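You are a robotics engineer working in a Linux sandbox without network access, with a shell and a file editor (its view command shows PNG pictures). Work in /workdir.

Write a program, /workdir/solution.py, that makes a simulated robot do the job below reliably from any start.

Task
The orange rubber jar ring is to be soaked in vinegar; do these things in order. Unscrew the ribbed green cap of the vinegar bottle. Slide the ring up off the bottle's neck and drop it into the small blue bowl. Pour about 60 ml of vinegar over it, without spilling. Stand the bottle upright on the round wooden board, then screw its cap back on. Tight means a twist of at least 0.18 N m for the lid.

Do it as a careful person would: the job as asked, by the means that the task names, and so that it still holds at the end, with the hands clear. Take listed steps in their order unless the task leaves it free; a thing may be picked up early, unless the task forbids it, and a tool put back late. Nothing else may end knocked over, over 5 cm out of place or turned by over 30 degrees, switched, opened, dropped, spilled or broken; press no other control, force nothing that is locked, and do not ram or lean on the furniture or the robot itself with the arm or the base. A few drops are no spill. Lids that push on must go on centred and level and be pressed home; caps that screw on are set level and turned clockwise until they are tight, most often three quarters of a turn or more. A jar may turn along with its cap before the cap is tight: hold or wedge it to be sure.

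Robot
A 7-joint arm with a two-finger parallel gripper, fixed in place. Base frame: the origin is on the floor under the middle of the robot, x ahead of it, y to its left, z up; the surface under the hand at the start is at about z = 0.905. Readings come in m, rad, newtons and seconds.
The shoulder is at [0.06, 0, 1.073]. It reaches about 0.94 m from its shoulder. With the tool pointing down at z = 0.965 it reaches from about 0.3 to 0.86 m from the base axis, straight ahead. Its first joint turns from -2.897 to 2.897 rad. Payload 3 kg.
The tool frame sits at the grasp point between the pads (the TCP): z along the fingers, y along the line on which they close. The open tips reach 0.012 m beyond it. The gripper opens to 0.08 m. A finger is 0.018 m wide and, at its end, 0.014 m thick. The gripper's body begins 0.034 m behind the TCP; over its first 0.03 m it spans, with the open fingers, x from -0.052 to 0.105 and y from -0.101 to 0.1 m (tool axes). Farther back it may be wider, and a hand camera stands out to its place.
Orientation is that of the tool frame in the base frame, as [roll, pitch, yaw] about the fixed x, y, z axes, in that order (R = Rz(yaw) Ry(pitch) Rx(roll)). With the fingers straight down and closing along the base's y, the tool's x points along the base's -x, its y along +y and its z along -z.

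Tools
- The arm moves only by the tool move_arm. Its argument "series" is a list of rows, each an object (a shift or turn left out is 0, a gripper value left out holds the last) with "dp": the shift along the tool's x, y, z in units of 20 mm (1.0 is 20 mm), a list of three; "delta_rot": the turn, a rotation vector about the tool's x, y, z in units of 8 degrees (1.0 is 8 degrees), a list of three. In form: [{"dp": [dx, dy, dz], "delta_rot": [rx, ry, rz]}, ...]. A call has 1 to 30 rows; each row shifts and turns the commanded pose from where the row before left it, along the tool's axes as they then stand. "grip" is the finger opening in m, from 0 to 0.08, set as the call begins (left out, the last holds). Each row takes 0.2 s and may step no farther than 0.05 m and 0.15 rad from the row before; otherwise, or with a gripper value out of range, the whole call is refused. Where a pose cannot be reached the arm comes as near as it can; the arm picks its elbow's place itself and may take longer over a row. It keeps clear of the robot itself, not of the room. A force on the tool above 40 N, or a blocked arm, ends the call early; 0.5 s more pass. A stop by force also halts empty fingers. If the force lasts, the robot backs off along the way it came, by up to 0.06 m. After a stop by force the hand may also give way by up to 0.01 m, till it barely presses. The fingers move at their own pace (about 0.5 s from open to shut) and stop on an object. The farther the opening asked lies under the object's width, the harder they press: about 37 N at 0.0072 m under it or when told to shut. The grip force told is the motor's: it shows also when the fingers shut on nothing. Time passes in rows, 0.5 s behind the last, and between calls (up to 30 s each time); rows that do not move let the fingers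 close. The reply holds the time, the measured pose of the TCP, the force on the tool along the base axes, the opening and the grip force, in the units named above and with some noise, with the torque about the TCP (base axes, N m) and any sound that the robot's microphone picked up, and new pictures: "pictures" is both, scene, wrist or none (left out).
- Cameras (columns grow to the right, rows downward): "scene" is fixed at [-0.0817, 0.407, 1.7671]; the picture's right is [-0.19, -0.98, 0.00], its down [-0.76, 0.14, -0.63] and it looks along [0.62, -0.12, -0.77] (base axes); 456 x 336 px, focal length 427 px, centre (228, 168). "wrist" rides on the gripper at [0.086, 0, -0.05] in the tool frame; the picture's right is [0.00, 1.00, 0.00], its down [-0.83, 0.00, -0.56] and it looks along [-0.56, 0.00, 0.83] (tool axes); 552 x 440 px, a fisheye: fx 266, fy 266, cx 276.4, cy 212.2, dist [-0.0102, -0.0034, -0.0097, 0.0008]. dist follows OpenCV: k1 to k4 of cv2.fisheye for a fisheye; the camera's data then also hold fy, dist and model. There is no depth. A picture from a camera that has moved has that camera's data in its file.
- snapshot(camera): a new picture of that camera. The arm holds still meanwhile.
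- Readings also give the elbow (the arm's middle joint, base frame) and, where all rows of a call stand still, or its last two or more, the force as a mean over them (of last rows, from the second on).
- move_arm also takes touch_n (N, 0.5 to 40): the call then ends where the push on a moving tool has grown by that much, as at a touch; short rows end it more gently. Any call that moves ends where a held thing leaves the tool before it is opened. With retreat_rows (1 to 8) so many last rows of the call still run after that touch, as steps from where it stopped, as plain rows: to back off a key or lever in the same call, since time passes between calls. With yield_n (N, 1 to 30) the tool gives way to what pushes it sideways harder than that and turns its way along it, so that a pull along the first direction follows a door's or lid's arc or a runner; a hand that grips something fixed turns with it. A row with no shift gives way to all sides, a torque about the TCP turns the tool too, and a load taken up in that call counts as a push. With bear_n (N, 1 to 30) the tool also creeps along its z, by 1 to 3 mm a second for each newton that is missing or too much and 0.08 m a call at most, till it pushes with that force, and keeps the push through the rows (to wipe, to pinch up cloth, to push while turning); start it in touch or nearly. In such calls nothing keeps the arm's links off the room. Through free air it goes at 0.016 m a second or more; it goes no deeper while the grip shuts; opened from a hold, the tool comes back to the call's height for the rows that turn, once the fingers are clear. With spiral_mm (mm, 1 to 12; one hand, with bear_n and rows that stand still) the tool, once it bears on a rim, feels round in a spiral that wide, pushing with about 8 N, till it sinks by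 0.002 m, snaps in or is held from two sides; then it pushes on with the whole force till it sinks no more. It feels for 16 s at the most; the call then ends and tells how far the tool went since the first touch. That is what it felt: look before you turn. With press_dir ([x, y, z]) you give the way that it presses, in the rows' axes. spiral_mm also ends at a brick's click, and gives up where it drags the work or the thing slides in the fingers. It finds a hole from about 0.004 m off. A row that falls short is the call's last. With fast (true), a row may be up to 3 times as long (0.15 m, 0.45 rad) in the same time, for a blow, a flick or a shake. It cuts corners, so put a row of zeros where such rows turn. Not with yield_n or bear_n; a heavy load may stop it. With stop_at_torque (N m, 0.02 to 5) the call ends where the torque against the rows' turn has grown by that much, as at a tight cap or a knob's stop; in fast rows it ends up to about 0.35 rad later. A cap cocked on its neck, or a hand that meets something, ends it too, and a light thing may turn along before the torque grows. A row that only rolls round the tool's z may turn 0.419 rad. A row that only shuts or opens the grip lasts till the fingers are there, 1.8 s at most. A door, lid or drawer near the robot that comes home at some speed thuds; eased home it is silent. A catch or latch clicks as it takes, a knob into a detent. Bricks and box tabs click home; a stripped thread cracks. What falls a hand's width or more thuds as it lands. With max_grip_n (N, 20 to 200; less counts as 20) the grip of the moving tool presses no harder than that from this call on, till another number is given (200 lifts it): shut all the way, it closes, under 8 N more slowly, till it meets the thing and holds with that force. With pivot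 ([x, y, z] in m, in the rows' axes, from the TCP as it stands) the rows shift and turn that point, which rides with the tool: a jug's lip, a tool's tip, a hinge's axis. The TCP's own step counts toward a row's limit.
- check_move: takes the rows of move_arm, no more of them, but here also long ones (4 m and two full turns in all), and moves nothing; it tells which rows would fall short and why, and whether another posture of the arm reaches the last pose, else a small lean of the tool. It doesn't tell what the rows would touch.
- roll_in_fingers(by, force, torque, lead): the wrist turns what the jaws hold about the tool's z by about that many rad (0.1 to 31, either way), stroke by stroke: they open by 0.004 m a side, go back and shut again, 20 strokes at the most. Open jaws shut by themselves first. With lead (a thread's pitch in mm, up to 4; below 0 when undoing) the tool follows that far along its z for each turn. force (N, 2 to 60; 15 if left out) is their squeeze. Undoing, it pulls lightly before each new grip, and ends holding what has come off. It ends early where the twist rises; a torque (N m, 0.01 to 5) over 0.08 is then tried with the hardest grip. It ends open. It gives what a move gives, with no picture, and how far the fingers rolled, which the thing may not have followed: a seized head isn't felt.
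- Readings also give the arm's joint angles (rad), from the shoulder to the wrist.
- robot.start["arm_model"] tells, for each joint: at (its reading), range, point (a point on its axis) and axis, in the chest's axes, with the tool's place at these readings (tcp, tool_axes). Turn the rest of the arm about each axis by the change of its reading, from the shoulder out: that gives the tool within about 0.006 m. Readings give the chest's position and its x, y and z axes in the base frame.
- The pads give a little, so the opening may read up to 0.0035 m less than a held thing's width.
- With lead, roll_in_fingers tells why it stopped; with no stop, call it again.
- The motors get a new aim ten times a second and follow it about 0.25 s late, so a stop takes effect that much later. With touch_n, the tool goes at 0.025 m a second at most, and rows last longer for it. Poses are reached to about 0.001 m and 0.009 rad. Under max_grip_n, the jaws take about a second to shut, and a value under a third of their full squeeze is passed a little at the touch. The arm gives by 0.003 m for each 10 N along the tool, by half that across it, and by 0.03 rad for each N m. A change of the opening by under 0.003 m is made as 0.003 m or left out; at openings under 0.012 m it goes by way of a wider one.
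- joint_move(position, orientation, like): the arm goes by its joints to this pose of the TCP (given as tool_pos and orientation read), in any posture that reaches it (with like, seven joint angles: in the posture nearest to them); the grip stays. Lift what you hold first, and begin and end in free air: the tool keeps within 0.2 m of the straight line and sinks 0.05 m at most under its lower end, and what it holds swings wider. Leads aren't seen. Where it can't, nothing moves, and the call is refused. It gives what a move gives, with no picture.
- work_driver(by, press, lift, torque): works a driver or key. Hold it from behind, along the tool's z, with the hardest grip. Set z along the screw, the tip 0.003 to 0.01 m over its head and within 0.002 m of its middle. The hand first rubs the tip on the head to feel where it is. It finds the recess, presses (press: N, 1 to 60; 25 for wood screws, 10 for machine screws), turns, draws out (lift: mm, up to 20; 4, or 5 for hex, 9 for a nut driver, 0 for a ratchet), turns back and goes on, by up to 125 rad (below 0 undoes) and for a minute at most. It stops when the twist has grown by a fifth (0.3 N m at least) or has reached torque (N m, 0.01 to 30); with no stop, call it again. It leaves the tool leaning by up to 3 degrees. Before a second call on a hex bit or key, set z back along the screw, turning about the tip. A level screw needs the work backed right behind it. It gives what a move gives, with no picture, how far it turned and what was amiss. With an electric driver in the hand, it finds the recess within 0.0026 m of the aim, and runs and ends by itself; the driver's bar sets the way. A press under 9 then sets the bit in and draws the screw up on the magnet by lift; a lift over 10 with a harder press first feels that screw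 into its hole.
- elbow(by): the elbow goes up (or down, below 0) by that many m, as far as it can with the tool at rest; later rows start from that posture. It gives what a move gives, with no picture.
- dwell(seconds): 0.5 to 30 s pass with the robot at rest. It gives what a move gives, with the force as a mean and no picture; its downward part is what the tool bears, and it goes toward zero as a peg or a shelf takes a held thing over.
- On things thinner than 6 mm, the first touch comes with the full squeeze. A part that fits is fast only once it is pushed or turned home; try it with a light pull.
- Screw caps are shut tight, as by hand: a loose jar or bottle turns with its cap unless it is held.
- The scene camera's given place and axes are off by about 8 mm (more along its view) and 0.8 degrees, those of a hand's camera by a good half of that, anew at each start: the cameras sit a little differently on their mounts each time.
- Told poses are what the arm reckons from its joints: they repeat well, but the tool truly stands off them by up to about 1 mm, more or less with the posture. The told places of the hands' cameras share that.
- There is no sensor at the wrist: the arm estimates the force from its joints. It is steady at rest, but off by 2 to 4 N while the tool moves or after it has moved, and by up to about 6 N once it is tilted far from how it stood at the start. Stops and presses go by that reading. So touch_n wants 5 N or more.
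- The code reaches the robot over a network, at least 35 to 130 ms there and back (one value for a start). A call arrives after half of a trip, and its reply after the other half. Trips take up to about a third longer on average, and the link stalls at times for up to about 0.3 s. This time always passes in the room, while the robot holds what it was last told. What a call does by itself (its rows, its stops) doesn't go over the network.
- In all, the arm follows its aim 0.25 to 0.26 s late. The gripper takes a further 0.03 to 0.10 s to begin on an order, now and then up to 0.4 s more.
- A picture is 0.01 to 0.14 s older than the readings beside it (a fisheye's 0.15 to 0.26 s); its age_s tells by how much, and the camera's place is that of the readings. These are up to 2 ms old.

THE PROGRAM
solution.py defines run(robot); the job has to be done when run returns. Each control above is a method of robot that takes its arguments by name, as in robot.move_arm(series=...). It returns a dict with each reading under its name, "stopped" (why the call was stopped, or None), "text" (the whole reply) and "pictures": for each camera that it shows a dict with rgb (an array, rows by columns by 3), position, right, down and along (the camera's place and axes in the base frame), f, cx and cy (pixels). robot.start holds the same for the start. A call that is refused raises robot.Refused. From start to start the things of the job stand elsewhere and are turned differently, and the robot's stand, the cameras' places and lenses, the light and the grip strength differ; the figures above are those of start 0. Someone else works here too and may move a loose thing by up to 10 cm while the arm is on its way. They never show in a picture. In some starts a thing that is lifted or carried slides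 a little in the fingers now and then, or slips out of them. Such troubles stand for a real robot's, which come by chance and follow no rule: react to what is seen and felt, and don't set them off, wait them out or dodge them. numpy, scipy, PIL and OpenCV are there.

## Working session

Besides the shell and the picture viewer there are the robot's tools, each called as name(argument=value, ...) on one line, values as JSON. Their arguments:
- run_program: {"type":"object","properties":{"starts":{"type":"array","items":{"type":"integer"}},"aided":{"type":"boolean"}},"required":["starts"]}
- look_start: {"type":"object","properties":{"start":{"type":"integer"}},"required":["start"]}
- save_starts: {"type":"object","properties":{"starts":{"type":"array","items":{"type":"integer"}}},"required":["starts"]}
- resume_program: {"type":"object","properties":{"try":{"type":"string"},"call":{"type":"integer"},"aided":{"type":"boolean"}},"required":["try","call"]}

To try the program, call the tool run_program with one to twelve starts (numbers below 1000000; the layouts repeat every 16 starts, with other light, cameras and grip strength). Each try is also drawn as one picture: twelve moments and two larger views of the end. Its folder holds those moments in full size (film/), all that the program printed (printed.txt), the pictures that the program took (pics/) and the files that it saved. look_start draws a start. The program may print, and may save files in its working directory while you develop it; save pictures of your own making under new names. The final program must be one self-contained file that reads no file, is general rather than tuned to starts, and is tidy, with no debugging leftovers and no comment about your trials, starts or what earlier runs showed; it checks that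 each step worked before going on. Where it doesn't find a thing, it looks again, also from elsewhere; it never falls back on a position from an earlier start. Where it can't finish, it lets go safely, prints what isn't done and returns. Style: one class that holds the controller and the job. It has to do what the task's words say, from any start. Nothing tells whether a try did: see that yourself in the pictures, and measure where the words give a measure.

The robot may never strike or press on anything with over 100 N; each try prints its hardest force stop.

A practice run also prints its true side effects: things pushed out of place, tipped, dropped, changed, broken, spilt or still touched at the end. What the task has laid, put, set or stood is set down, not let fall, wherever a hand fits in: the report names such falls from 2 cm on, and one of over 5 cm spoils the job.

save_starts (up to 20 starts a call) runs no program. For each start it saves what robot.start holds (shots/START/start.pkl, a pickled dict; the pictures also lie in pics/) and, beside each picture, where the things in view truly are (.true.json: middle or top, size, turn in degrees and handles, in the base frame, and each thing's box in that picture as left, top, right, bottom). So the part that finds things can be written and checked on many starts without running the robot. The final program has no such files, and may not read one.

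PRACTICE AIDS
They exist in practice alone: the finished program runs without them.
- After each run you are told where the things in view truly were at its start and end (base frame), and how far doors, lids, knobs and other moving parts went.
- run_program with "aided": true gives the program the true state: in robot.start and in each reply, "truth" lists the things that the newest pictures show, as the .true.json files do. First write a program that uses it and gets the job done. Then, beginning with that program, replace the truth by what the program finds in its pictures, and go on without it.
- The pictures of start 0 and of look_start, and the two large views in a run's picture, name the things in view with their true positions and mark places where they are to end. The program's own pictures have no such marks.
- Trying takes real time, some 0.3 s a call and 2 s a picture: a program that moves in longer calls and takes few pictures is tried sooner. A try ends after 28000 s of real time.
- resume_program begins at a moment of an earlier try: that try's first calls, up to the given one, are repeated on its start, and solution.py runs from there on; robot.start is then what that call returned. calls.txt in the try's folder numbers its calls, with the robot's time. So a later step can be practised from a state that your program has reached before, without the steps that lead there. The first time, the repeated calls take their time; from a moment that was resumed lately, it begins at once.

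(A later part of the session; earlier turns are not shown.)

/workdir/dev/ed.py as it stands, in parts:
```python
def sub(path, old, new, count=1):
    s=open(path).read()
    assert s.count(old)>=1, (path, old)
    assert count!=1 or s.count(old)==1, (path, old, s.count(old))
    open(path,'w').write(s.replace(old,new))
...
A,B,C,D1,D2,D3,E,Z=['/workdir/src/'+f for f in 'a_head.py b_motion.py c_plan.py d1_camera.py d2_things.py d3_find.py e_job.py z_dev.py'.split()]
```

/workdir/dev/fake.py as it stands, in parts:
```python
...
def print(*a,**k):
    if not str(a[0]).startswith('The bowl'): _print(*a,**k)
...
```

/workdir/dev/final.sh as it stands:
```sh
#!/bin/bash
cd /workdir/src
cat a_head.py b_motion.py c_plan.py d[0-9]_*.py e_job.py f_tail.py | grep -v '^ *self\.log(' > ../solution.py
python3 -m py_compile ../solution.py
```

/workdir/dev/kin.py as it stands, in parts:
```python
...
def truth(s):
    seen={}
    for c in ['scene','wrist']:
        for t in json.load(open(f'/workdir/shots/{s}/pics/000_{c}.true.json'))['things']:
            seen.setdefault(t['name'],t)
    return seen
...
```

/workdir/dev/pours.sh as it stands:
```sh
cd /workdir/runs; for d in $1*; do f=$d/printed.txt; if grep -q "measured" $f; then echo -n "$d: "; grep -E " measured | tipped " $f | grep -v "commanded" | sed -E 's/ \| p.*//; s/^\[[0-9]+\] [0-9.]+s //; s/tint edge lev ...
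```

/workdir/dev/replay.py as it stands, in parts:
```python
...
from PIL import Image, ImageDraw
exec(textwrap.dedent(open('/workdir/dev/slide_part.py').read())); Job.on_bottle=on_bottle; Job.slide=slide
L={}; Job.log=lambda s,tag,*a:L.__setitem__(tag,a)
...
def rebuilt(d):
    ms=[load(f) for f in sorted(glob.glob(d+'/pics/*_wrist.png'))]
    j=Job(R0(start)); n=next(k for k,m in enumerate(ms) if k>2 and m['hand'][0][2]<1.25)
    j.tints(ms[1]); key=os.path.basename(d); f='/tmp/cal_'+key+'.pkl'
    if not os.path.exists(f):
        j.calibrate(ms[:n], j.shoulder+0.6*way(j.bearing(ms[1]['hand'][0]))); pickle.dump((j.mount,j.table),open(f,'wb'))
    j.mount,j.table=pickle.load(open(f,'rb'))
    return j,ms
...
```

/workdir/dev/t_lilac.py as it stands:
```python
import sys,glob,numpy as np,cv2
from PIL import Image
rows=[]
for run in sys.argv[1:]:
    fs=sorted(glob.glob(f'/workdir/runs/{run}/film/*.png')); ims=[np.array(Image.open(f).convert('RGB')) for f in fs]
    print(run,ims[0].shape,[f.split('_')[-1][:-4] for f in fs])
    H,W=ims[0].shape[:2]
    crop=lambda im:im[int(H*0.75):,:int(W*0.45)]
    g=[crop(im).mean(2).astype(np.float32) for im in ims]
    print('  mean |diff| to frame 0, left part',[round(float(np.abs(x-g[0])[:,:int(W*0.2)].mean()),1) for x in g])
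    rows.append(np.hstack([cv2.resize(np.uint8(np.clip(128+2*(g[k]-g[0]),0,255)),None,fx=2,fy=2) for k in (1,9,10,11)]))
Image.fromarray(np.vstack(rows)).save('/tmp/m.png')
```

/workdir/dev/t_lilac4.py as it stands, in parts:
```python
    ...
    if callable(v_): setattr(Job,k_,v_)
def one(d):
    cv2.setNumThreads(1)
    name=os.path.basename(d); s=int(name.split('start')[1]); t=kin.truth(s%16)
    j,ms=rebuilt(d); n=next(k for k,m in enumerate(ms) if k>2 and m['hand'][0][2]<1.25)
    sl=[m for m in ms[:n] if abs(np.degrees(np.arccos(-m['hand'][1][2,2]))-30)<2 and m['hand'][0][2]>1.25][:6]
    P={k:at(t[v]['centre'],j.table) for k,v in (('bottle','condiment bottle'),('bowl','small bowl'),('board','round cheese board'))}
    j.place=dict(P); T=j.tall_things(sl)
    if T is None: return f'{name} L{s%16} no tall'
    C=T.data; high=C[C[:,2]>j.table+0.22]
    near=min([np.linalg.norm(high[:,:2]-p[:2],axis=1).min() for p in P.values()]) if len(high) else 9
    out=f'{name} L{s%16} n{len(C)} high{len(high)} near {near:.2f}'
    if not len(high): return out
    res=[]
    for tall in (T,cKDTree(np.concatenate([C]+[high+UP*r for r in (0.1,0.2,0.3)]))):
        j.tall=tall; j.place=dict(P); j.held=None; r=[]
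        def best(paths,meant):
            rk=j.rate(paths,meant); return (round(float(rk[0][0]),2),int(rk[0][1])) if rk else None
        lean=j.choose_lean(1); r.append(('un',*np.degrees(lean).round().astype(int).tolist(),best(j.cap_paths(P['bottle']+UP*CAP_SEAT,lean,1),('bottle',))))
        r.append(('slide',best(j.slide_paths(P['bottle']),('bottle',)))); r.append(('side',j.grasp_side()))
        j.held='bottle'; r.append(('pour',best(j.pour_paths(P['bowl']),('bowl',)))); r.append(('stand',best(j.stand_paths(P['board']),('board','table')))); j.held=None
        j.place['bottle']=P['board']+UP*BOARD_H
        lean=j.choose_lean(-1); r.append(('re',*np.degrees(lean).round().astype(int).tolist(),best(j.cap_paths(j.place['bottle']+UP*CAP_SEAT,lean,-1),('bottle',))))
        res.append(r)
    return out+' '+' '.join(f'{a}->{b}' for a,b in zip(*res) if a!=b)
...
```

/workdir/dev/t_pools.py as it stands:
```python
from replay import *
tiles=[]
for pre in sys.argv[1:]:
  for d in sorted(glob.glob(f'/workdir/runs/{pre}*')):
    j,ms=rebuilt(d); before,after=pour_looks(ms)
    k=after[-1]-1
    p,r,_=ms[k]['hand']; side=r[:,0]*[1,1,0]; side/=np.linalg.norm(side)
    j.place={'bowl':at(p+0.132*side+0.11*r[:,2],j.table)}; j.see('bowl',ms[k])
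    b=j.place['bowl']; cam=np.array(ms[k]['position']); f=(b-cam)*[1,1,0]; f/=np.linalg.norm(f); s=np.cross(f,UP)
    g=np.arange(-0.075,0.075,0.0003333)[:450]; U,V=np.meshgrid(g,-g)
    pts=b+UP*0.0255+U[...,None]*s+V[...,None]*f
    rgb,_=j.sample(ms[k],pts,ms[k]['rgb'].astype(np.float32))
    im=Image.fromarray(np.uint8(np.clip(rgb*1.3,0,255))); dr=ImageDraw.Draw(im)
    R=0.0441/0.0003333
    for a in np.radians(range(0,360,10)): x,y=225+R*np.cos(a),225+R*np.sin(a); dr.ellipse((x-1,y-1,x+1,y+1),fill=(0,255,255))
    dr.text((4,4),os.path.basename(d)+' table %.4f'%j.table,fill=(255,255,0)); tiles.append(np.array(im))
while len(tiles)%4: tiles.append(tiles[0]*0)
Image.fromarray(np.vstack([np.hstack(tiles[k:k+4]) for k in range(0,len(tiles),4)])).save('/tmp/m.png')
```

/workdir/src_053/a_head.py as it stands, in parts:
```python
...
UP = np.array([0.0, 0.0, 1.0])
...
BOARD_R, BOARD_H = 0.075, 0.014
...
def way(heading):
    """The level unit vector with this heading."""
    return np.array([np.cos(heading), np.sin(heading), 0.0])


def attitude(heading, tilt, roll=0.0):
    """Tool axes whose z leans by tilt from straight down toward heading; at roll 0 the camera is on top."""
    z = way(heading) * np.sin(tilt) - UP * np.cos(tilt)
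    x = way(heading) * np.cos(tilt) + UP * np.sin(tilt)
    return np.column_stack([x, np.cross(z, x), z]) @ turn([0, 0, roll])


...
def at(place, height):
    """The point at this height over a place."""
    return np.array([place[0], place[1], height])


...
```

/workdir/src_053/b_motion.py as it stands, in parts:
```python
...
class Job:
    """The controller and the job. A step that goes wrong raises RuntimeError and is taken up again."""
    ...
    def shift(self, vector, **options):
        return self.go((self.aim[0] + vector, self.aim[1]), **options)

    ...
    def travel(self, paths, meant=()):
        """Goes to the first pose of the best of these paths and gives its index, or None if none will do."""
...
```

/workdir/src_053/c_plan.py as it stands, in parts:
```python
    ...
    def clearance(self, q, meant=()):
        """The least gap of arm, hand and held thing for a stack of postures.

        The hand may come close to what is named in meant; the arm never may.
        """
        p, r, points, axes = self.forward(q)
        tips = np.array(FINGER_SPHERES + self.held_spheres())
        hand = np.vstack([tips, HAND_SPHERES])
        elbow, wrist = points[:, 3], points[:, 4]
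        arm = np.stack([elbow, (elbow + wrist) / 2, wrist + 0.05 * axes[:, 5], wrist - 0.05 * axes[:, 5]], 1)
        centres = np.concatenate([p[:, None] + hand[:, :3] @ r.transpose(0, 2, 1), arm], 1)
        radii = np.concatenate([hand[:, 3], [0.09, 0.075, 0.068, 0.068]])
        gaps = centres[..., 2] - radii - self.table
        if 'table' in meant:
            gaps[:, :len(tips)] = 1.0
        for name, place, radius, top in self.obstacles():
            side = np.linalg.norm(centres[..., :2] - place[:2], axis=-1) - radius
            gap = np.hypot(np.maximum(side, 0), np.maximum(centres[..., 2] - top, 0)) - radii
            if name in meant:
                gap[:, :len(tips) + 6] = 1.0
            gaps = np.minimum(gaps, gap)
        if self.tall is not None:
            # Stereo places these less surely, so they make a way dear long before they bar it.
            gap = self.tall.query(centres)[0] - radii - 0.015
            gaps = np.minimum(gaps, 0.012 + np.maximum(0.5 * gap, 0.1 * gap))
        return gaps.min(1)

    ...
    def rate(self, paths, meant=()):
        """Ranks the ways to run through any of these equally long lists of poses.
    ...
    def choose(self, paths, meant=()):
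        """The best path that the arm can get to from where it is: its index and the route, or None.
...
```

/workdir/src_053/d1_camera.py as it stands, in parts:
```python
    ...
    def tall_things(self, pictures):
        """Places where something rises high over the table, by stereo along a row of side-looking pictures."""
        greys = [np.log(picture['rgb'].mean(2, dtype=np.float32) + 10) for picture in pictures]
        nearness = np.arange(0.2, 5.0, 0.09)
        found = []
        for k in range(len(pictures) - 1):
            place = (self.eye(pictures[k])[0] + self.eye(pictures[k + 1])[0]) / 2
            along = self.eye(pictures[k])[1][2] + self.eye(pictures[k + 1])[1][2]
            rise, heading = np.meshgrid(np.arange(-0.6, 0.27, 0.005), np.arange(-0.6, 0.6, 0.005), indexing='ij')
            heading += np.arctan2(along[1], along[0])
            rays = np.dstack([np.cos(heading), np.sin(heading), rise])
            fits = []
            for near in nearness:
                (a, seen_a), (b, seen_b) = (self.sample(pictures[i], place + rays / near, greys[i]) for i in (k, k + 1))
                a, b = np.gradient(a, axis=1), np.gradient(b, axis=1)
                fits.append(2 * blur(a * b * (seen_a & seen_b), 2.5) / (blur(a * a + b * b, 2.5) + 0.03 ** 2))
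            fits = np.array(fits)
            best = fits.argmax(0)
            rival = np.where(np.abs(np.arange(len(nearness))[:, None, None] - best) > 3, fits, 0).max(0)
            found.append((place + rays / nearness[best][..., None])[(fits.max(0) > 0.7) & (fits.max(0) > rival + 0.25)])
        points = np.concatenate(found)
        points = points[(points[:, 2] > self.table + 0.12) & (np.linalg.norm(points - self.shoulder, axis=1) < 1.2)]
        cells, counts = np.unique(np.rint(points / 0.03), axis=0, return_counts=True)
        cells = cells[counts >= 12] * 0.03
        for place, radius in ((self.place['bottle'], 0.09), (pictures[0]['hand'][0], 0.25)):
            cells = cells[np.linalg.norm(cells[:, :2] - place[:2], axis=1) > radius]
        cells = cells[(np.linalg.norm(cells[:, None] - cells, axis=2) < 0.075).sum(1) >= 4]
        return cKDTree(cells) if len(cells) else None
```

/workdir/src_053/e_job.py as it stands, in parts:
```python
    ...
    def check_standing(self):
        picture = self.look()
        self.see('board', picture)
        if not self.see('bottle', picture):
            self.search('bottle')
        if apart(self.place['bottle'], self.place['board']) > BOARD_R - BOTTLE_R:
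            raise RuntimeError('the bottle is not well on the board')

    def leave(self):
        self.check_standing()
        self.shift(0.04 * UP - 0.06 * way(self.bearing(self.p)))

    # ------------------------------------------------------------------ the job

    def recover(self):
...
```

```bash
cd /workdir/dev; cat > /tmp/e.py <<'E'
import sys; sys.path.insert(0,'/workdir/dev')
from ed import *
sub(C,"np.maximum(0.5 * gap, 0.1 * gap)","np.maximum(0.35 * gap, 0.1 * gap)")
E
python3 /tmp/e.py; cp t_lilac4.py t_lilac5.py; python3 - <<'E'
s=open('/workdir/dev/t_lilac5.py').read()
s=s.replace("    res=[]\n","    res=[]; import re, inspect\n").replace("        j.tall=tall;","        Job.clearance=OLD if tall is T else NEW; j.tall=tall;")
s=s.replace("def one(d):","NEW=Job.clearance\nexec(compile('class Was:\\n'+open('/workdir/src_053/c_plan.py').read(),'e','exec'),globals()); OLD=Was.clearance\ndef one(d):").replace("Pool(4)","Pool(2)")
open('/workdir/dev/t_lilac5.py','w').write(s)
E
OMP_NUM_THREADS=1 OPENBLAS_NUM_THREADS=1 timeout 570 python3 t_lilac5.py 053 052 047_start311 051_start343 2>&1 | cut -c1-300
```

```text
053_start412 L12 n44 high18 near 0.50 
053_start413 L13 n57 high25 near 0.35 ('re', 0, 0, 200, (0.96, 3))->('re', 0, 0, 200, (0.99, 2))
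053_start414 L14 n52 high18 near 0.31 ('re', 0, 0, 200, (0.71, 3))->('re', 0, 0, 200, (0.75, 2))
053_start415 L15 n71 high39 near 0.40 ('un', 0, 0, 200, (0.67, 3))->('un', 0, 0, 200, (0.68, 3)) ('slide', (0.37, 25))->('slide', (0.38, 23))
053_start416 L0 n56 high22 near 0.42 
053_start417 L1 n48 high24 near 0.45 
053_start418 L2 n55 high20 near 0.34 ('re', 18, 180, 100, (0.82, 8))->('re', 18, 180, 100, (0.84, 8))
053_start419 L3 n51 high16 near 0.22 ('stand', (0.46, 2))->('stand', (0.57, 1)) ('re', 38, 0, 80, (1.0, 6))->('re', 38, 0, 80, (1.14, 6))
053_start420 L4 n64 high25 near 0.24 ('un', 0, 0, 200, (0.52, 3))->('un', 0, 0, 200, (0.53, 3)) ('stand', (0.38, 3))->('stand', (0.4, 2)) ('re', 10, 180, 140, (1.1, 8))->('re', 10, 180, 140, (1.2, 8))
053_start421 L5 n71 high44 near 0.33 
053_start422 L6 n58 high23 near 0.29 ('re', 38, 0, 80, (0.83, 5))->('re', 38, 0, 80, (0.84, 5))
053_start423 L7 n45 high25 near 0.21 ('stand', (0.39, 36))->('stand', (0.43, 36)) ('re', 18, 180, 130, (1.21, 7))->('re', 18, 180, 100, (1.06, 5))
052_start400 L0 n52 high20 near 0.43 
052_start401 L1 n73 high42 near 0.37 
052_start402 L2 n53 high14 near 0.34 ('re', 18, 180, 100, (0.81, 8))->('re', 18, 180, 100, (0.83, 8))
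052_start403 L3 n56 high19 near 0.25 ('stand', (0.46, 2))->('stand', (0.56, 1)) ('re', 38, 0, 80, (0.98, 6))->('re', 38, 0, 80, (1.07, 6))
052_start404 L4 n43 high11 near 0.29 ('un', 0, 0, 200, (0.52, 3))->('un', 0, 0, 200, (0.53, 3)) ('re', 10, 180, 140, (1.06, 8))->('re', 10, 180, 140, (1.11, 8))
052_start405 L5 n61 high35 near 0.39 
052_start406 L6 n52 high18 near 0.29 ('re', 38, 0, 80, (0.83, 5))->('re', 38, 0, 80, (0.85, 5))
052_start407 L7 n26 high8 near 0.20 ('stand', (0.39, 36))->('stand', (0.43, 14)) ('re', 18, 180, 130, (1.1, 7))->('re', 18, 180, 100, (1.02, 5))
052_start408 L8 n55 high26 near 0.48 
052_start409 L9 n71 high46 near 0.32 ('re', 10, 180, 140, (0.82, 8))->('re', 10, 180, 140, (0.84, 8))
052_start410 L10 n67 high28 near 0.25 ('stand', (0.38, 3))->('stand', (0.39, 13)) ('re', 10, 180, 140, (0.84, 8))->('re', 10, 180, 140, (0.94, 7))
052_start411 L11 n102 high52 near 0.26 ('stand', (0.36, 25))->('stand', (0.37, 4)) ('re', 0, 0, 200, (0.58, 2))->('re', 0, 0, 200, (0.66, 2))
047_start311 L7 n37 high17 near 0.21 ('stand', (0.39, 36))->('stand', (0.41, 36)) ('re', 18, 180, 130, (1.14, 7))->('re', 18, 180, 100, (0.91, 6))
051_start343 L7 n34 high19 near 0.21 ('stand', (0.39, 36))->('stand', (0.41, 36)) ('re', 18, 180, 130, (1.19, 7))->('re', 18, 180, 100, (1.06, 5))
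```

```bash
cd /workdir/dev; cat > /tmp/e.py <<'E'
import sys; sys.path.insert(0,'/workdir/dev')
from ed import *
sub(D1,"""        return cKDTree(cells) if len(cells) else None
""","""        high = cells[cells[:, 2] > self.table + 0.22]
        return cKDTree(np.vstack([cells] + [high + rise * UP for rise in (0.1, 0.2, 0.3)])) if len(cells) else None
""")
sub(D1,'''        """Places where something rises high over the table, by stereo along a row of side-looking pictures."""
''','''        """Places where something rises high over the table, by stereo along a row of side-looking pictures.

        The fingers hide what is higher than the camera, so a thing that nears that height is taken to go on upward.
        """
''')
sub(E,"""    def leave(self):
        self.check_standing()
        self.shift(0.04 * UP - 0.06 * way(self.bearing(self.p)))
""",'''    def leave(self):
        """Checks the bottle once more and takes the hand back to where it has most room."""
        self.check_standing()
        self.travel([[(at(self.shoulder + 0.5 * way(bearing), self.table + 0.38), attitude(bearing, 0.0, roll))]
                     for bearing in self.bearing(self.p) + np.radians([-25, 0, 25]) for roll in (0.0, np.pi)])
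''')
E
python3 /tmp/e.py; tail -c 200 ../src/c_plan.py | cat -A | tail -4; head -3 ../src/d1_camera.py | cat -A | cut -c1-60
cat > t_leave.py <<'E'
from replay import *
exec(compile('class Full:\n'+open('/workdir/src/e_job.py').read(),'e','exec'),globals())
for k_,v_ in vars(Full).items():
    if callable(v_): setattr(Job,k_,v_)
for d in [d for pre in sys.argv[1:] for d in sorted(glob.glob(f'/workdir/runs/{pre}*'))]:
    name=os.path.basename(d); s=int(name.split('start')[1]); t=kin.truth(s%16)
    j,ms=rebuilt(d); n=next(k for k,m in enumerate(ms) if k>2 and m['hand'][0][2]<1.25)
    sl=[m for m in ms[:n] if abs(np.degrees(np.arccos(-m['hand'][1][2,2]))-30)<2 and m['hand'][0][2]>1.25][:6]
    P={k:at(t[v]['centre'],j.table) for k,v in (('bottle','condiment bottle'),('bowl','small bowl'),('board','round cheese board'))}
    j.place=dict(P); j.tall=j.tall_things(sl); j.place['bottle']=P['board']+UP*BOARD_H
    j.p,j.r,_=ms[-1]['hand']; j.q=j.rate([[(j.p,j.r)]],('bottle',))[0][2]
    paths=[[(at(j.shoulder+0.5*way(b),j.table+0.38),attitude(b,0.0,roll))] for b in j.bearing(j.p)+np.radians([-25,0,25]) for roll in (0.0,np.pi)]
    c=j.choose(paths)
    if c is None: print(name,'none'); continue
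    line=np.concatenate([np.linspace(a,b,12) for a,b in zip([j.q,*c[1]],c[1])]); g=j.clearance(line)
    print(name,'index',c[0],'stops',len(c[1]),'gap first/min/last %.3f %.3f %.3f'%(g[0],g.min(),g[-1]),'most joint change %.2f'%np.abs(c[1][-1]-j.q).max())
E
OMP_NUM_THREADS=1 python3 t_leave.py 053
```

```text
            if route is not None:$
                return index, route$
        return None$
$
$
    # ------------------------------------------------------
$
053_start412 index 5 stops 1 gap first/min/last 0.054 0.054 0.194 most joint change 0.69
053_start413 index 5 stops 1 gap first/min/last 0.057 0.057 0.206 most joint change 0.78
053_start414 index 5 stops 1 gap first/min/last 0.056 0.056 0.190 most joint change 0.96
053_start415 index 5 stops 1 gap first/min/last 0.056 0.056 0.143 most joint change 1.22
053_start416 index 5 stops 1 gap first/min/last 0.058 0.058 0.170 most joint change 1.22
053_start417 index 1 stops 1 gap first/min/last 0.054 0.054 0.182 most joint change 0.96
053_start418 index 5 stops 1 gap first/min/last 0.062 0.062 0.223 most joint change 0.96
053_start419 index 2 stops 2 gap first/min/last 0.061 0.057 0.130 most joint change 0.96
053_start420 index 5 stops 1 gap first/min/last 0.059 0.059 0.176 most joint change 1.24
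053_start421 index 5 stops 1 gap first/min/last 0.057 0.057 0.158 most joint change 1.22
053_start422 index 4 stops 1 gap first/min/last 0.060 0.060 0.212 most joint change 0.96
053_start423 index 5 stops 1 gap first/min/last 0.043 0.042 0.126 most joint change 0.84
```

```bash
cd /workdir; python3 - <<'E'
p='/workdir/src/c_plan.py'; s=open(p).read().rstrip('\n')+'\n'; open(p,'w').write(s)
E
bash dev/final.sh; diff old/final_053.py solution.py; awk 'length>120' solution.py | wc -l; md5sum solution.py
```

```text
378c378
<             gaps = np.minimum(gaps, 0.012 + np.maximum(0.5 * gap, 0.1 * gap))
---
>             gaps = np.minimum(gaps, 0.012 + np.maximum(0.35 * gap, 0.1 * gap))
460d459
< 
577c576,579
<         """Places where something rises high over the table, by stereo along a row of side-looking pictures."""
---
>         """Places where something rises high over the table, by stereo along a row of side-looking pictures.
> 
>         The fingers hide what is higher than the camera, so a thing that nears that height is taken to go on upward.
>         """
603c605,606
<         return cKDTree(cells) if len(cells) else None
---
>         high = cells[cells[:, 2] > self.table + 0.22]
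>         return cKDTree(np.vstack([cells] + [high + rise * UP for rise in (0.1, 0.2, 0.3)])) if len(cells) else None
1387a1391
>         """Checks the bottle once more and takes the hand back to where it has most room."""
1389c1393,1394
<         self.shift(0.04 * UP - 0.06 * way(self.bearing(self.p)))
---
>         self.travel([[(at(self.shoulder + 0.5 * way(bearing), self.table + 0.38), attitude(bearing, 0.0, roll))]
>                      for bearing in self.bearing(self.p) + np.radians([-25, 0, 25]) for roll in (0.0, np.pi)])
0
34e0bc9a1dd7a29fdc251050259a3e45  solution.py
```

run_program(starts=[439,455,435,436,442,443,424,425,429,430,434,438])

```text
start 439: the program ran to its end; ended at 435 s after 307 calls; force stops 0; side effects: none; picture: runs/054_start439/film.png
truly, at the start (base frame, m): condiment bottle middle [0.622, 0.069, 1.021], turned 131.0 degrees; rubber jar seal middle [0.622, 0.069, 1.077], turned 131.0 degrees; small bowl middle [0.699, 0.221, 0.938], turned 53.0 degrees; round cheese board middle [0.733, -0.294, 0.912], turned -7.0 degrees; lid middle [0.622, 0.069, 1.132], turned 131.0 degrees
truly, at the end (base frame, m): condiment bottle middle [0.736, -0.288, 1.035], turned -36.0 degrees; small bowl middle [0.699, 0.221, 0.938], turned 53.0 degrees; round cheese board middle [0.733, -0.294, 0.912], turned -8.0 degrees; lid middle [0.736, -0.288, 1.146], turned -39.0 degrees
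The bowl holds about 55 ml.
The job is done.

start 455: the program ran to its end; ended at 459 s after 304 calls; force stops 0; side effects: none; picture: runs/054_start455/film.png
truly, at the start (base frame, m): condiment bottle middle [0.622, 0.069, 1.021], turned 131.0 degrees; rubber jar seal middle [0.622, 0.069, 1.077], turned 131.0 degrees; small bowl middle [0.699, 0.221, 0.938], turned 53.0 degrees; round cheese board middle [0.733, -0.294, 0.912], turned -7.0 degrees; lid middle [0.622, 0.069, 1.132], turned 131.0 degrees
truly, at the end (base frame, m): condiment bottle middle [0.732, -0.286, 1.035], turned -22.0 degrees; small bowl middle [0.699, 0.221, 0.938], turned 53.0 degrees; round cheese board middle [0.732, -0.294, 0.912], turned -8.0 degrees; lid middle [0.732, -0.286, 1.146], turned -85.0 degrees
The bowl holds about 61 ml.
The job is done.

start 435: the program ran to its end; ended at 581 s after 458 calls; force stops 0; side effects: none; picture: runs/054_start435/film.png
truly, at the start (base frame, m): condiment bottle middle [0.547, 0.622, 1.021], turned 172.0 degrees; rubber jar seal middle [0.547, 0.622, 1.077], turned 172.0 degrees; small bowl middle [0.397, 0.52, 0.938], turned -109.0 degrees; round cheese board middle [0.751, 0.421, 0.912], turned 7.0 degrees
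truly, at the end (base frame, m): condiment bottle middle [0.748, 0.424, 1.035], turned 21.0 degrees; small bowl middle [0.397, 0.52, 0.938], turned -109.0 degrees; round cheese board middle [0.751, 0.423, 0.912], turned 6.0 degrees; lid middle [0.748, 0.424, 1.146], turned -16.0 degrees
The bowl holds about 68 ml.
The job is done.

start 436: the program ran to its end; ended at 398 s after 265 calls; force stops 0; side effects: none; picture: runs/054_start436/film.png
truly, at the start (base frame, m): condiment bottle middle [0.537, 0.457, 1.021], turned 174.0 degrees; rubber jar seal middle [0.537, 0.457, 1.077], turned 174.0 degrees; small bowl middle [0.276, 0.497, 0.938], turned -102.0 degrees; round cheese board middle [0.672, 0.375, 0.912], turned 46.0 degrees; lid middle [0.537, 0.457, 1.132], turned 174.0 degrees
truly, at the end (base frame, m): condiment bottle middle [0.68, 0.37, 1.035], turned 22.0 degrees; small bowl middle [0.276, 0.497, 0.938], turned -102.0 degrees; round cheese board middle [0.673, 0.375, 0.912], turned 45.0 degrees; lid middle [0.68, 0.37, 1.146], turned -104.0 degrees
The bowl holds about 57 ml.
The job is done.

start 442: the program ran to its end; ended at 467 s after 358 calls; force stops 0; side effects: none; picture: runs/054_start442/film.png
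truly, at the start (base frame, m): condiment bottle middle [0.584, 0.641, 1.021], turned -169.0 degrees; rubber jar seal middle [0.584, 0.641, 1.077], turned -169.0 degrees; small bowl middle [0.303, 0.512, 0.938], turned -8.0 degrees; round cheese board middle [0.679, 0.341, 0.912], turned 56.0 degrees; lid middle [0.584, 0.641, 1.132], turned -169.0 degrees
truly, at the end (base frame, m): condiment bottle middle [0.676, 0.339, 1.035], turned 65.0 degrees; small bowl middle [0.303, 0.512, 0.938], turned -8.0 degrees; round cheese board middle [0.679, 0.341, 0.912], turned 55.0 degrees; lid middle [0.676, 0.339, 1.146], turned 171.0 degrees
The bowl holds about 56 ml.
The job is done.

start 443: the program ran to its end; ended at 363 s after 246 calls; force stops 0; side effects: none; picture: runs/054_start443/film.png
truly, at the start (base frame, m): condiment bottle middle [0.459, 0.248, 1.021], turned 18.0 degrees; rubber jar seal middle [0.459, 0.248, 1.077], turned 18.0 degrees; small bowl middle [0.509, 0.42, 0.938], turned 82.0 degrees; round cheese board middle [0.671, 0.247, 0.912], turned 41.0 degrees; lid middle [0.459, 0.248, 1.132], turned 18.0 degrees
truly, at the end (base frame, m): condiment bottle middle [0.676, 0.243, 1.035], turned -150.0 degrees; small bowl middle [0.509, 0.42, 0.938], turned 82.0 degrees; round cheese board middle [0.671, 0.247, 0.912], turned 40.0 degrees; lid middle [0.676, 0.243, 1.146], turned -135.0 degrees
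The bowl holds about 55 ml.
The job is done.

start 424: the program ran to its end; ended at 371 s after 251 calls; force stops 0; side effects: none; picture: runs/054_start424/film.png
truly, at the start (base frame, m): condiment bottle middle [0.576, 0.382, 1.021], turned 23.0 degrees; rubber jar seal middle [0.576, 0.382, 1.077], turned 23.0 degrees; small bowl middle [0.439, 0.424, 0.938], turned 131.0 degrees; round cheese board middle [0.576, 0.154, 0.912], turned 131.0 degrees; lid middle [0.576, 0.382, 1.132], turned 23.0 degrees
truly, at the end (base frame, m): condiment bottle middle [0.576, 0.153, 1.035], turned -107.0 degrees; small bowl middle [0.439, 0.424, 0.938], turned 131.0 degrees; round cheese board middle [0.576, 0.154, 0.912], turned 130.0 degrees; lid middle [0.576, 0.153, 1.146], turned -111.0 degrees
The bowl holds about 57 ml.
The job is done.

start 425: the program ran to its end; ended at 416 s after 283 calls; force stops 0; side effects: none; picture: runs/054_start425/film.png
truly, at the start (base frame, m): condiment bottle middle [0.355, 0.379, 1.021], turned -164.0 degrees; rubber jar seal middle [0.355, 0.379, 1.077], turned -164.0 degrees; small bowl middle [0.437, 0.578, 0.938], turned 111.0 degrees; round cheese board middle [0.65, 0.391, 0.912], turned 104.0 degrees; lid middle [0.355, 0.379, 1.132], turned -164.0 degrees
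truly, at the end (base frame, m): condiment bottle middle [0.651, 0.389, 1.035], turned 17.0 degrees; small bowl middle [0.437, 0.578, 0.938], turned 111.0 degrees; round cheese board middle [0.65, 0.391, 0.912], turned 103.0 degrees; lid middle [0.651, 0.389, 1.146], turned 38.0 degrees
The bowl holds about 61 ml.
The job is done.

start 429: the program ran to its end; ended at 348 s after 232 calls; force stops 0; side effects: none; picture: runs/054_start429/film.png
truly, at the start (base frame, m): condiment bottle middle [0.392, 0.301, 1.021], turned -114.0 degrees; rubber jar seal middle [0.392, 0.301, 1.077], turned -114.0 degrees; small bowl middle [0.487, 0.545, 0.938], turned -168.0 degrees; round cheese board middle [0.704, 0.268, 0.912], turned -116.0 degrees; lid middle [0.392, 0.301, 1.132], turned -114.0 degrees
truly, at the end (base frame, m): condiment bottle middle [0.704, 0.267, 1.035], turned 156.0 degrees; small bowl middle [0.487, 0.545, 0.938], turned -168.0 degrees; round cheese board middle [0.704, 0.268, 0.912], turned -117.0 degrees; lid middle [0.704, 0.267, 1.146], turned -29.0 degrees
The bowl holds about 61 ml.
The job is done.

start 430: the program ran to its end; ended at 379 s after 239 calls; force stops 0; side effects: none; picture: runs/054_start430/film.png
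truly, at the start (base frame, m): condiment bottle middle [0.514, 0.368, 1.021], turned 21.0 degrees; rubber jar seal middle [0.514, 0.368, 1.077], turned 21.0 degrees; small bowl middle [0.503, 0.643, 0.938], turned 53.0 degrees; round cheese board middle [0.679, 0.286, 0.912], turned 29.0 degrees; lid middle [0.514, 0.368, 1.132], turned 21.0 degrees
truly, at the end (base frame, m): condiment bottle middle [0.679, 0.284, 1.035], turned -84.0 degrees; small bowl middle [0.503, 0.643, 0.938], turned 53.0 degrees; round cheese board middle [0.679, 0.286, 0.912], turned 28.0 degrees; lid middle [0.679, 0.284, 1.146], turned 97.0 degrees
The bowl holds about 59 ml.
The job is done.

start 434: the program ran to its end; ended at 382 s after 266 calls; force stops 0; side effects: none; picture: runs/054_start434/film.png
truly, at the start (base frame, m): condiment bottle middle [0.493, 0.317, 1.021], turned 171.0 degrees; rubber jar seal middle [0.493, 0.317, 1.077], turned 171.0 degrees; small bowl middle [0.357, 0.422, 0.938], turned 109.0 degrees; round cheese board middle [0.721, 0.356, 0.912], turned 54.0 degrees; lid middle [0.493, 0.317, 1.132], turned 171.0 degrees
truly, at the end (base frame, m): condiment bottle middle [0.725, 0.356, 1.035], turned 25.0 degrees; small bowl middle [0.357, 0.422, 0.938], turned 109.0 degrees; round cheese board middle [0.722, 0.357, 0.912], turned 53.0 degrees; lid middle [0.725, 0.356, 1.146], turned -99.0 degrees
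The bowl holds about 58 ml.
The job is done.

start 438: the program ran to its end; ended at 509 s after 365 calls; force stops 0; side effects: none; picture: runs/054_start438/film.png
truly, at the start (base frame, m): condiment bottle middle [0.491, 0.613, 1.021], turned 8.0 degrees; rubber jar seal middle [0.491, 0.613, 1.077], turned 8.0 degrees; small bowl middle [0.473, 0.408, 0.938], turned 11.0 degrees; round cheese board middle [0.77, 0.36, 0.912], turned -23.0 degrees; lid middle [0.491, 0.613, 1.132], turned 8.0 degrees
truly, at the end (base frame, m): condiment bottle middle [0.77, 0.362, 1.035], turned -122.0 degrees; small bowl middle [0.473, 0.408, 0.938], turned 11.0 degrees; round cheese board middle [0.77, 0.36, 0.912], turned -24.0 degrees; lid middle [0.77, 0.362, 1.146], turned -156.0 degrees
The bowl holds about 58 ml.
The job is done.
```

```bash
cd /workdir/dev; python3 t_check.py 054 | cut -c1-400; python3 t_pools.py 054; cp /tmp/m.png /tmp/pools.png; python3 t_lilac.py 054_start439 054_start455
```

```text
054_start424 full 379 s0.78 [tint 32 edge None level 29 (raw 29 slide 0 s0.87)] [tint 58 edge 57 level 52 (raw 52 slide 0 s0.80)] | 57 ml
054_start425 full 392 s0.83 [tint 18 edge None level 28 (raw 28 slide 0 s0.98)] [tint 40 edge None level 42 (raw 42 slide 0 s0.97)] [tint 61 edge 59 level 62 (raw 62 slide 0 s0.55)] | 61 ml
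054_start429 full 303 s0.94 [tint 55 edge None level 48 (raw 48 slide 0 s0.80)] [tint 66 edge 39 level 59 (raw 59 slide 0 s0.83)] | 61 ml
054_start430 full 438 s0.95 [tint 32 edge None level 30 (raw 30 slide 0 s0.97)] [tint 50 edge 47 level 43 (raw 43 slide 0 s0.91)] [tint 62 edge 58 level 58 (raw 58 slide 0 s0.85)] | 59 ml
054_start434 full 324 s0.70 [tint 28 edge None level 29 (raw 32 slide 1 s0.78)] [tint 58 edge 59 level 53 (raw 56 slide 1 s0.86)] | 58 ml
054_start435 full 365 s0.95 [tint 36 edge None level 33 (raw 33 slide 0 s0.57)] [tint 51 edge 50 level 49 (raw 49 slide 0 s0.78)] [tint 68 edge 66 level 68 (raw 68 slide 0 s0.80)] | 68 ml
054_start436 full 373 s0.83 [tint 32 edge None level 27 (raw 27 slide 0 s0.84)] [tint 53 edge 53 level 54 (raw 54 slide 0 s0.69)] [tint 57 edge 57 level 57 (raw 57 slide 0 s0.66)] | 57 ml
054_start438 full 369 s0.95 [tint 56 edge 45 level 42 (raw 42 slide 0 s0.76)] [tint 61 edge 48 level 35 (raw 45 slide 3 s0.80)] [tint 66 edge 54 level 41 (raw 51 slide 3 s0.85)] [tint 72 edge 58 level 48 (raw 57 slide 3 s0.89)] | 58 ml
054_start439 full 359 s0.90 [tint 41 edge 37 level 37 (raw 37 slide 0 s0.95)] [tint 60 edge 55 level 54 (raw 54 slide 0 s0.96)] | 55 ml
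054_start442 full 426 s0.68 [tint 33 edge None level 37 (raw 37 slide 0 s0.84)] [tint 56 edge 53 level 55 (raw 55 slide 0 s0.68)] | 56 ml
054_start443 full 411 s0.82 [tint 35 edge None level 35 (raw 52 slide 6 s0.89)] [tint 55 edge 47 level 53 (raw 69 slide 6 s0.96)] | 55 ml
054_start455 full 319 s0.81 [tint 42 edge None level 39 (raw 39 slide 0 s0.92)] [tint 63 edge 61 level 58 (raw 58 slide 0 s0.87)] | 61 ml
054_start439 (400, 640, 3) ['0s', '24s', '49s', '71s', '93s', '118s', '159s', '197s', '245s', '292s', '362s', '435s']
  mean |diff| to frame 0, left part [0.0, 1.6, 1.6, 1.6, 1.6, 1.6, 1.6, 1.6, 0.2, 0.2, 1.6, 0.1]
054_start455 (400, 640, 3) ['0s', '23s', '51s', '80s', '101s', '128s', '162s', '204s', '253s', '307s', '384s', '459s']
  mean |diff| to frame 0, left part [0.0, 4.9, 4.9, 4.9, 4.9, 4.9, 4.9, 4.9, 5.0, 0.6, 6.0, 0.6]
```

View /workdir/runs/054_start455/film.png

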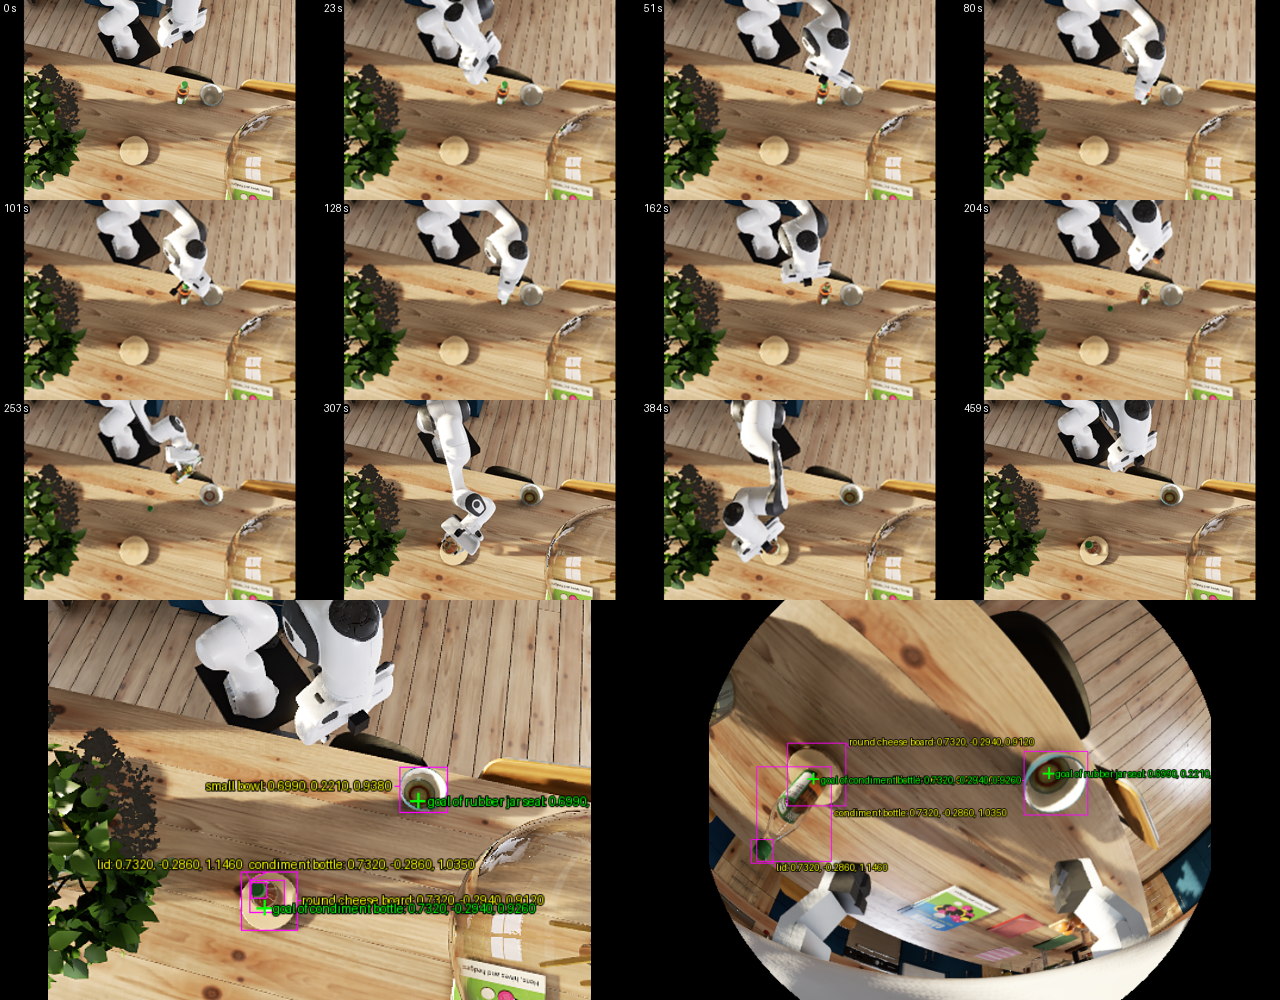

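View /tmp/pools.png

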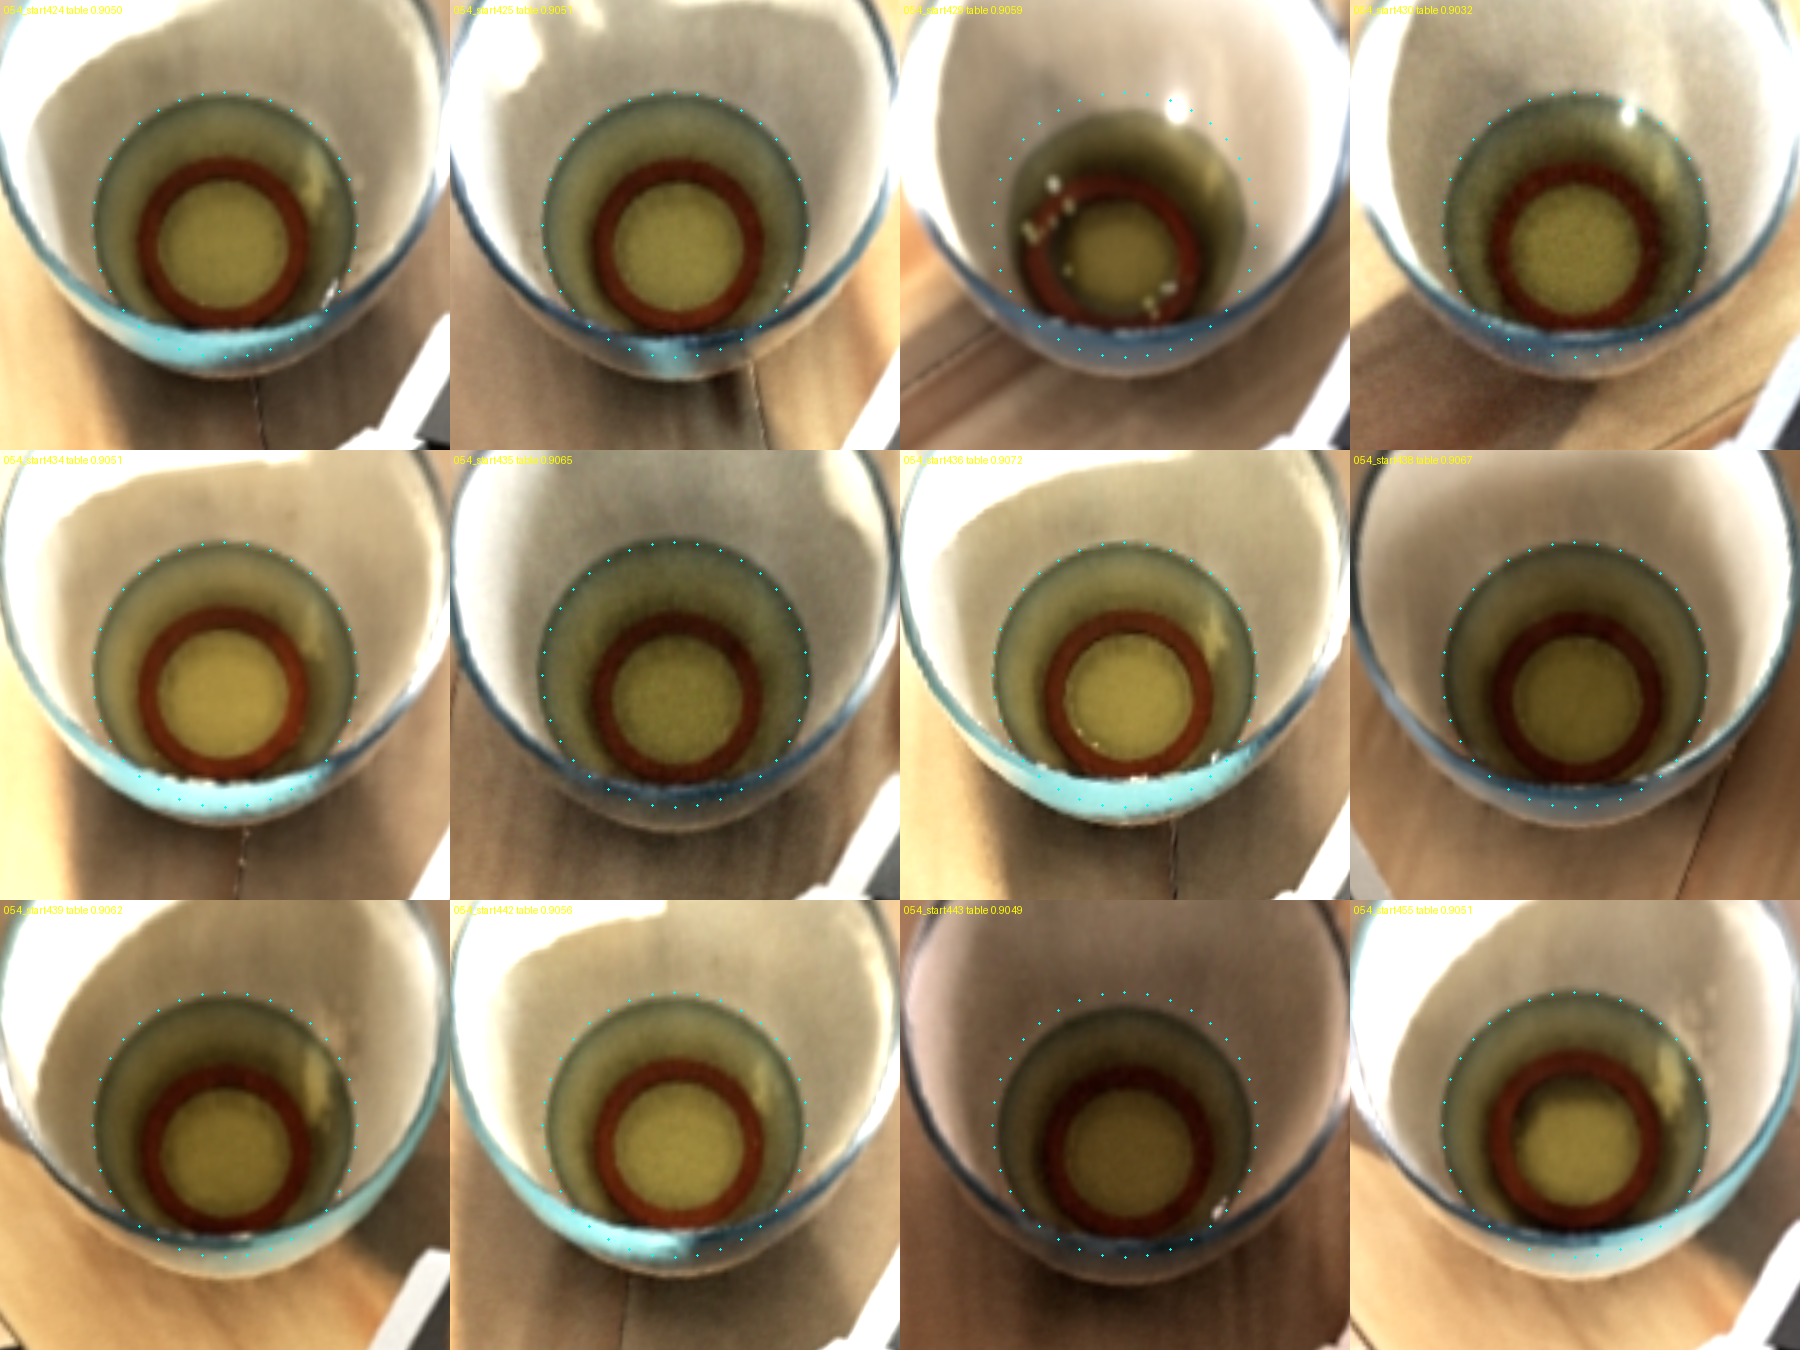

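```bash
cd /workdir; grep -n "self.log" src/e_job.py | sed -n 1,40p | cut -c1-170; for r in 044 045 046 048 049 050 051; do bash dev/pours.sh $r; done | cut -c1-260; grep -E "tipped|commanded" runs/051_start343/printed.txt | cut -c1-120
```

```text
62:        self.log('put down', self.p - paths[index][2][0])
179:                self.log('twist', len(twists) * part / DEG, 'rise', rise * 1000, twists[-1], (self.p - self.place['bottle'])[:2] * 1000)
197:        self.log('lift test', stayed, came)
223:        self.log('rolled')
243:            self.log('probed', upright, (self.p - near[0]) * 1000)
277:            self.log('touched', k, (self.p - centre) * 1000)
307:        self.log('tight', tight(twists), first_rise * 1000, rise * 1000)
472:        self.log('measured', self.tip / DEG, 'tint edge level tilt', *amounts[1:])
482:            self.log('nudged', tip / DEG, extra / DEG, np.arccos(self.r[2, 0]) / DEG)
488:        self.log('tipped', tip / DEG, self.tip / DEG)
517:        self.log('stood', self.p - low[0])
044_start115: (84.90) [31 34 35 34 ] (86.10) [69 70 78 61 ] Trouble: the bottle left the fingers. The bowl holds about 70 ml. 
044_start116: (83.41) [25 - 33 33 ] (84.90) [66 69 69 63 ] The bowl holds about 68 ml. 
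044_start119: (84.50) [25 - 34 37 ] (85.88) [68 69 77 66 ] Trouble: the cap left the fingers. The bowl holds about 68 ml. 
044_start122: (79.29) [44 - 47 48 ] (80.03) [53 - 57 61 ] The bowl holds about 57 ml. 
044_start123: (80.78) [27 - 35 43 ] (82.21) [55 60 63 72 ] The bowl holds about 61 ml. 
044_start124: (82.21) [66 66 93 49 ] The bowl holds about 66 ml. 
044_start125: (82.89) [28 - 31 33 ] (84.39) [67 67 76 63 ] The bowl holds about 67 ml. 
044_start126: (79.69) [37 - 45 51 ] (80.49) [56 55 65 66 ] The bowl holds about 60 ml. 
048_start314: (85.70) [45 44 41 34 ] (86.39) [60 61 59 50 ] The bowl holds about 60 ml. 
048_start315: (80.49) [37 - 56 39 ] (81.41) [59 55 70 57 ] The bowl holds about 59 ml. 
048_start320: (85.47) [41 - 48 38 ] (86.10) [67 65 70 52 ] The bowl holds about 67 ml. 
049_start330: Trouble: the arm was stopped: stopped in row 5: the force on the tool passed its limit at 41 N (the readings are from after the stop); the commanded pose is now the measured one. Trouble: the arm was stopped: stopped in row 5: the force on the to
049_start331: (80.09) [36 33 53 34 ] (80.89) [49 44 64 51 ] (81.29) [52 49 67 57 ] (81.41) [57 53 72 55 ] Trouble: the bottle is no longer where it was. Trouble: the bottle is no longer where it was. The bowl holds about 57 ml. 
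049_start336: (78.31) [31 - 35 35 ] (79.63) [54 50 51 51 ] (79.69) [56 52 53 52 ] (80.09) [59 55 58 60 ] The bowl holds about 59 ml. 
049_start339: (85.42) [36 36 28 31 ] (85.82) [51 51 34 45 ] (86.10) [59 60 59 58 ] The bowl holds about 59 ml. 
049_start340: (80.60) [33 - 35 36 ] (81.41) [48 - 51 50 ] (81.81) [70 46 65 57 ] The bowl holds about 65 ml. 
049_start341: (82.78) [28 - 32 30 ] (83.70) [52 46 48 48 ] (83.98) [58 53 54 54 ] (84.10) [70 66 73 56 ] The bowl holds about 70 ml. 
049_start342: (82.44) [42 37 35 33 ] (82.89) [58 55 53 47 ] (83.07) [65 60 57 58 ] The bowl holds about 60 ml. 
049_start343: (82.49) [33 - 30 36 ] (83.30) [55 51 49 50 ] (83.53) [61 57 56 55 ] The bowl holds about 57 ml. 
050_start330: (83.01) [35 - 39 34 ] (83.81) [63 60 60 52 ] Trouble: the cap left the fingers. Trouble: it found no way there; nothing moved. Trouble: it found no way there; nothing moved. The bowl holds about 60 ml. 
050_start331: (79.92) [33 - 37 32 ] (81.00) [53 49 59 53 ] (81.06) [56 51 67 54 ] The bowl holds about 56 ml. 
050_start346: (79.80) [35 34 33 36 ] (80.49) [49 48 54 48 ] (80.60) [58 56 63 52 ] Trouble: the bottle left the fingers. The bowl holds about 58 ml. 
050_start362: (85.02) [35 - 35 33 ] (85.70) [60 56 55 50 ] Trouble: the cap left the fingers. The bowl holds about 56 ml. 
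051_start330: (83.01) [40 - 41 31 ] (83.58) [55 53 72 51 ] Trouble: the fingers missed the ring. The bowl holds about 55 ml. 
051_start343: (82.38) [31 - 26 32 ] (83.07) [51 46 46 45 ] (83.58) [62 55 55 57 ] The bowl holds about 57 ml. 
   [43] move_arm stopped in row 4: the force on the tool passed its limit at 40 N (the readings are from after the stop)
[178] 259.5s tipped 82.428 82.38 | p [0.6478 0.0976 1.0297] F [-0.1, -1.6, -6.8] w 0.0649 38.0 
[189] 281.5s tipped 83.177 83.067 | p [0.6472 0.0969 1.0296] F [-1.2, -1.1, -6.9] w 0.0649 37.9 
[200] 303.5s tipped 83.441 83.583 | p [0.6481 0.0973 1.0298] F [-0.8, -2.1, -7.8] w 0.0648 37.8 
   [278] move_arm stopped in row 6: the force on the tool passed its limit at 40 N (the readings are from after the stop
```

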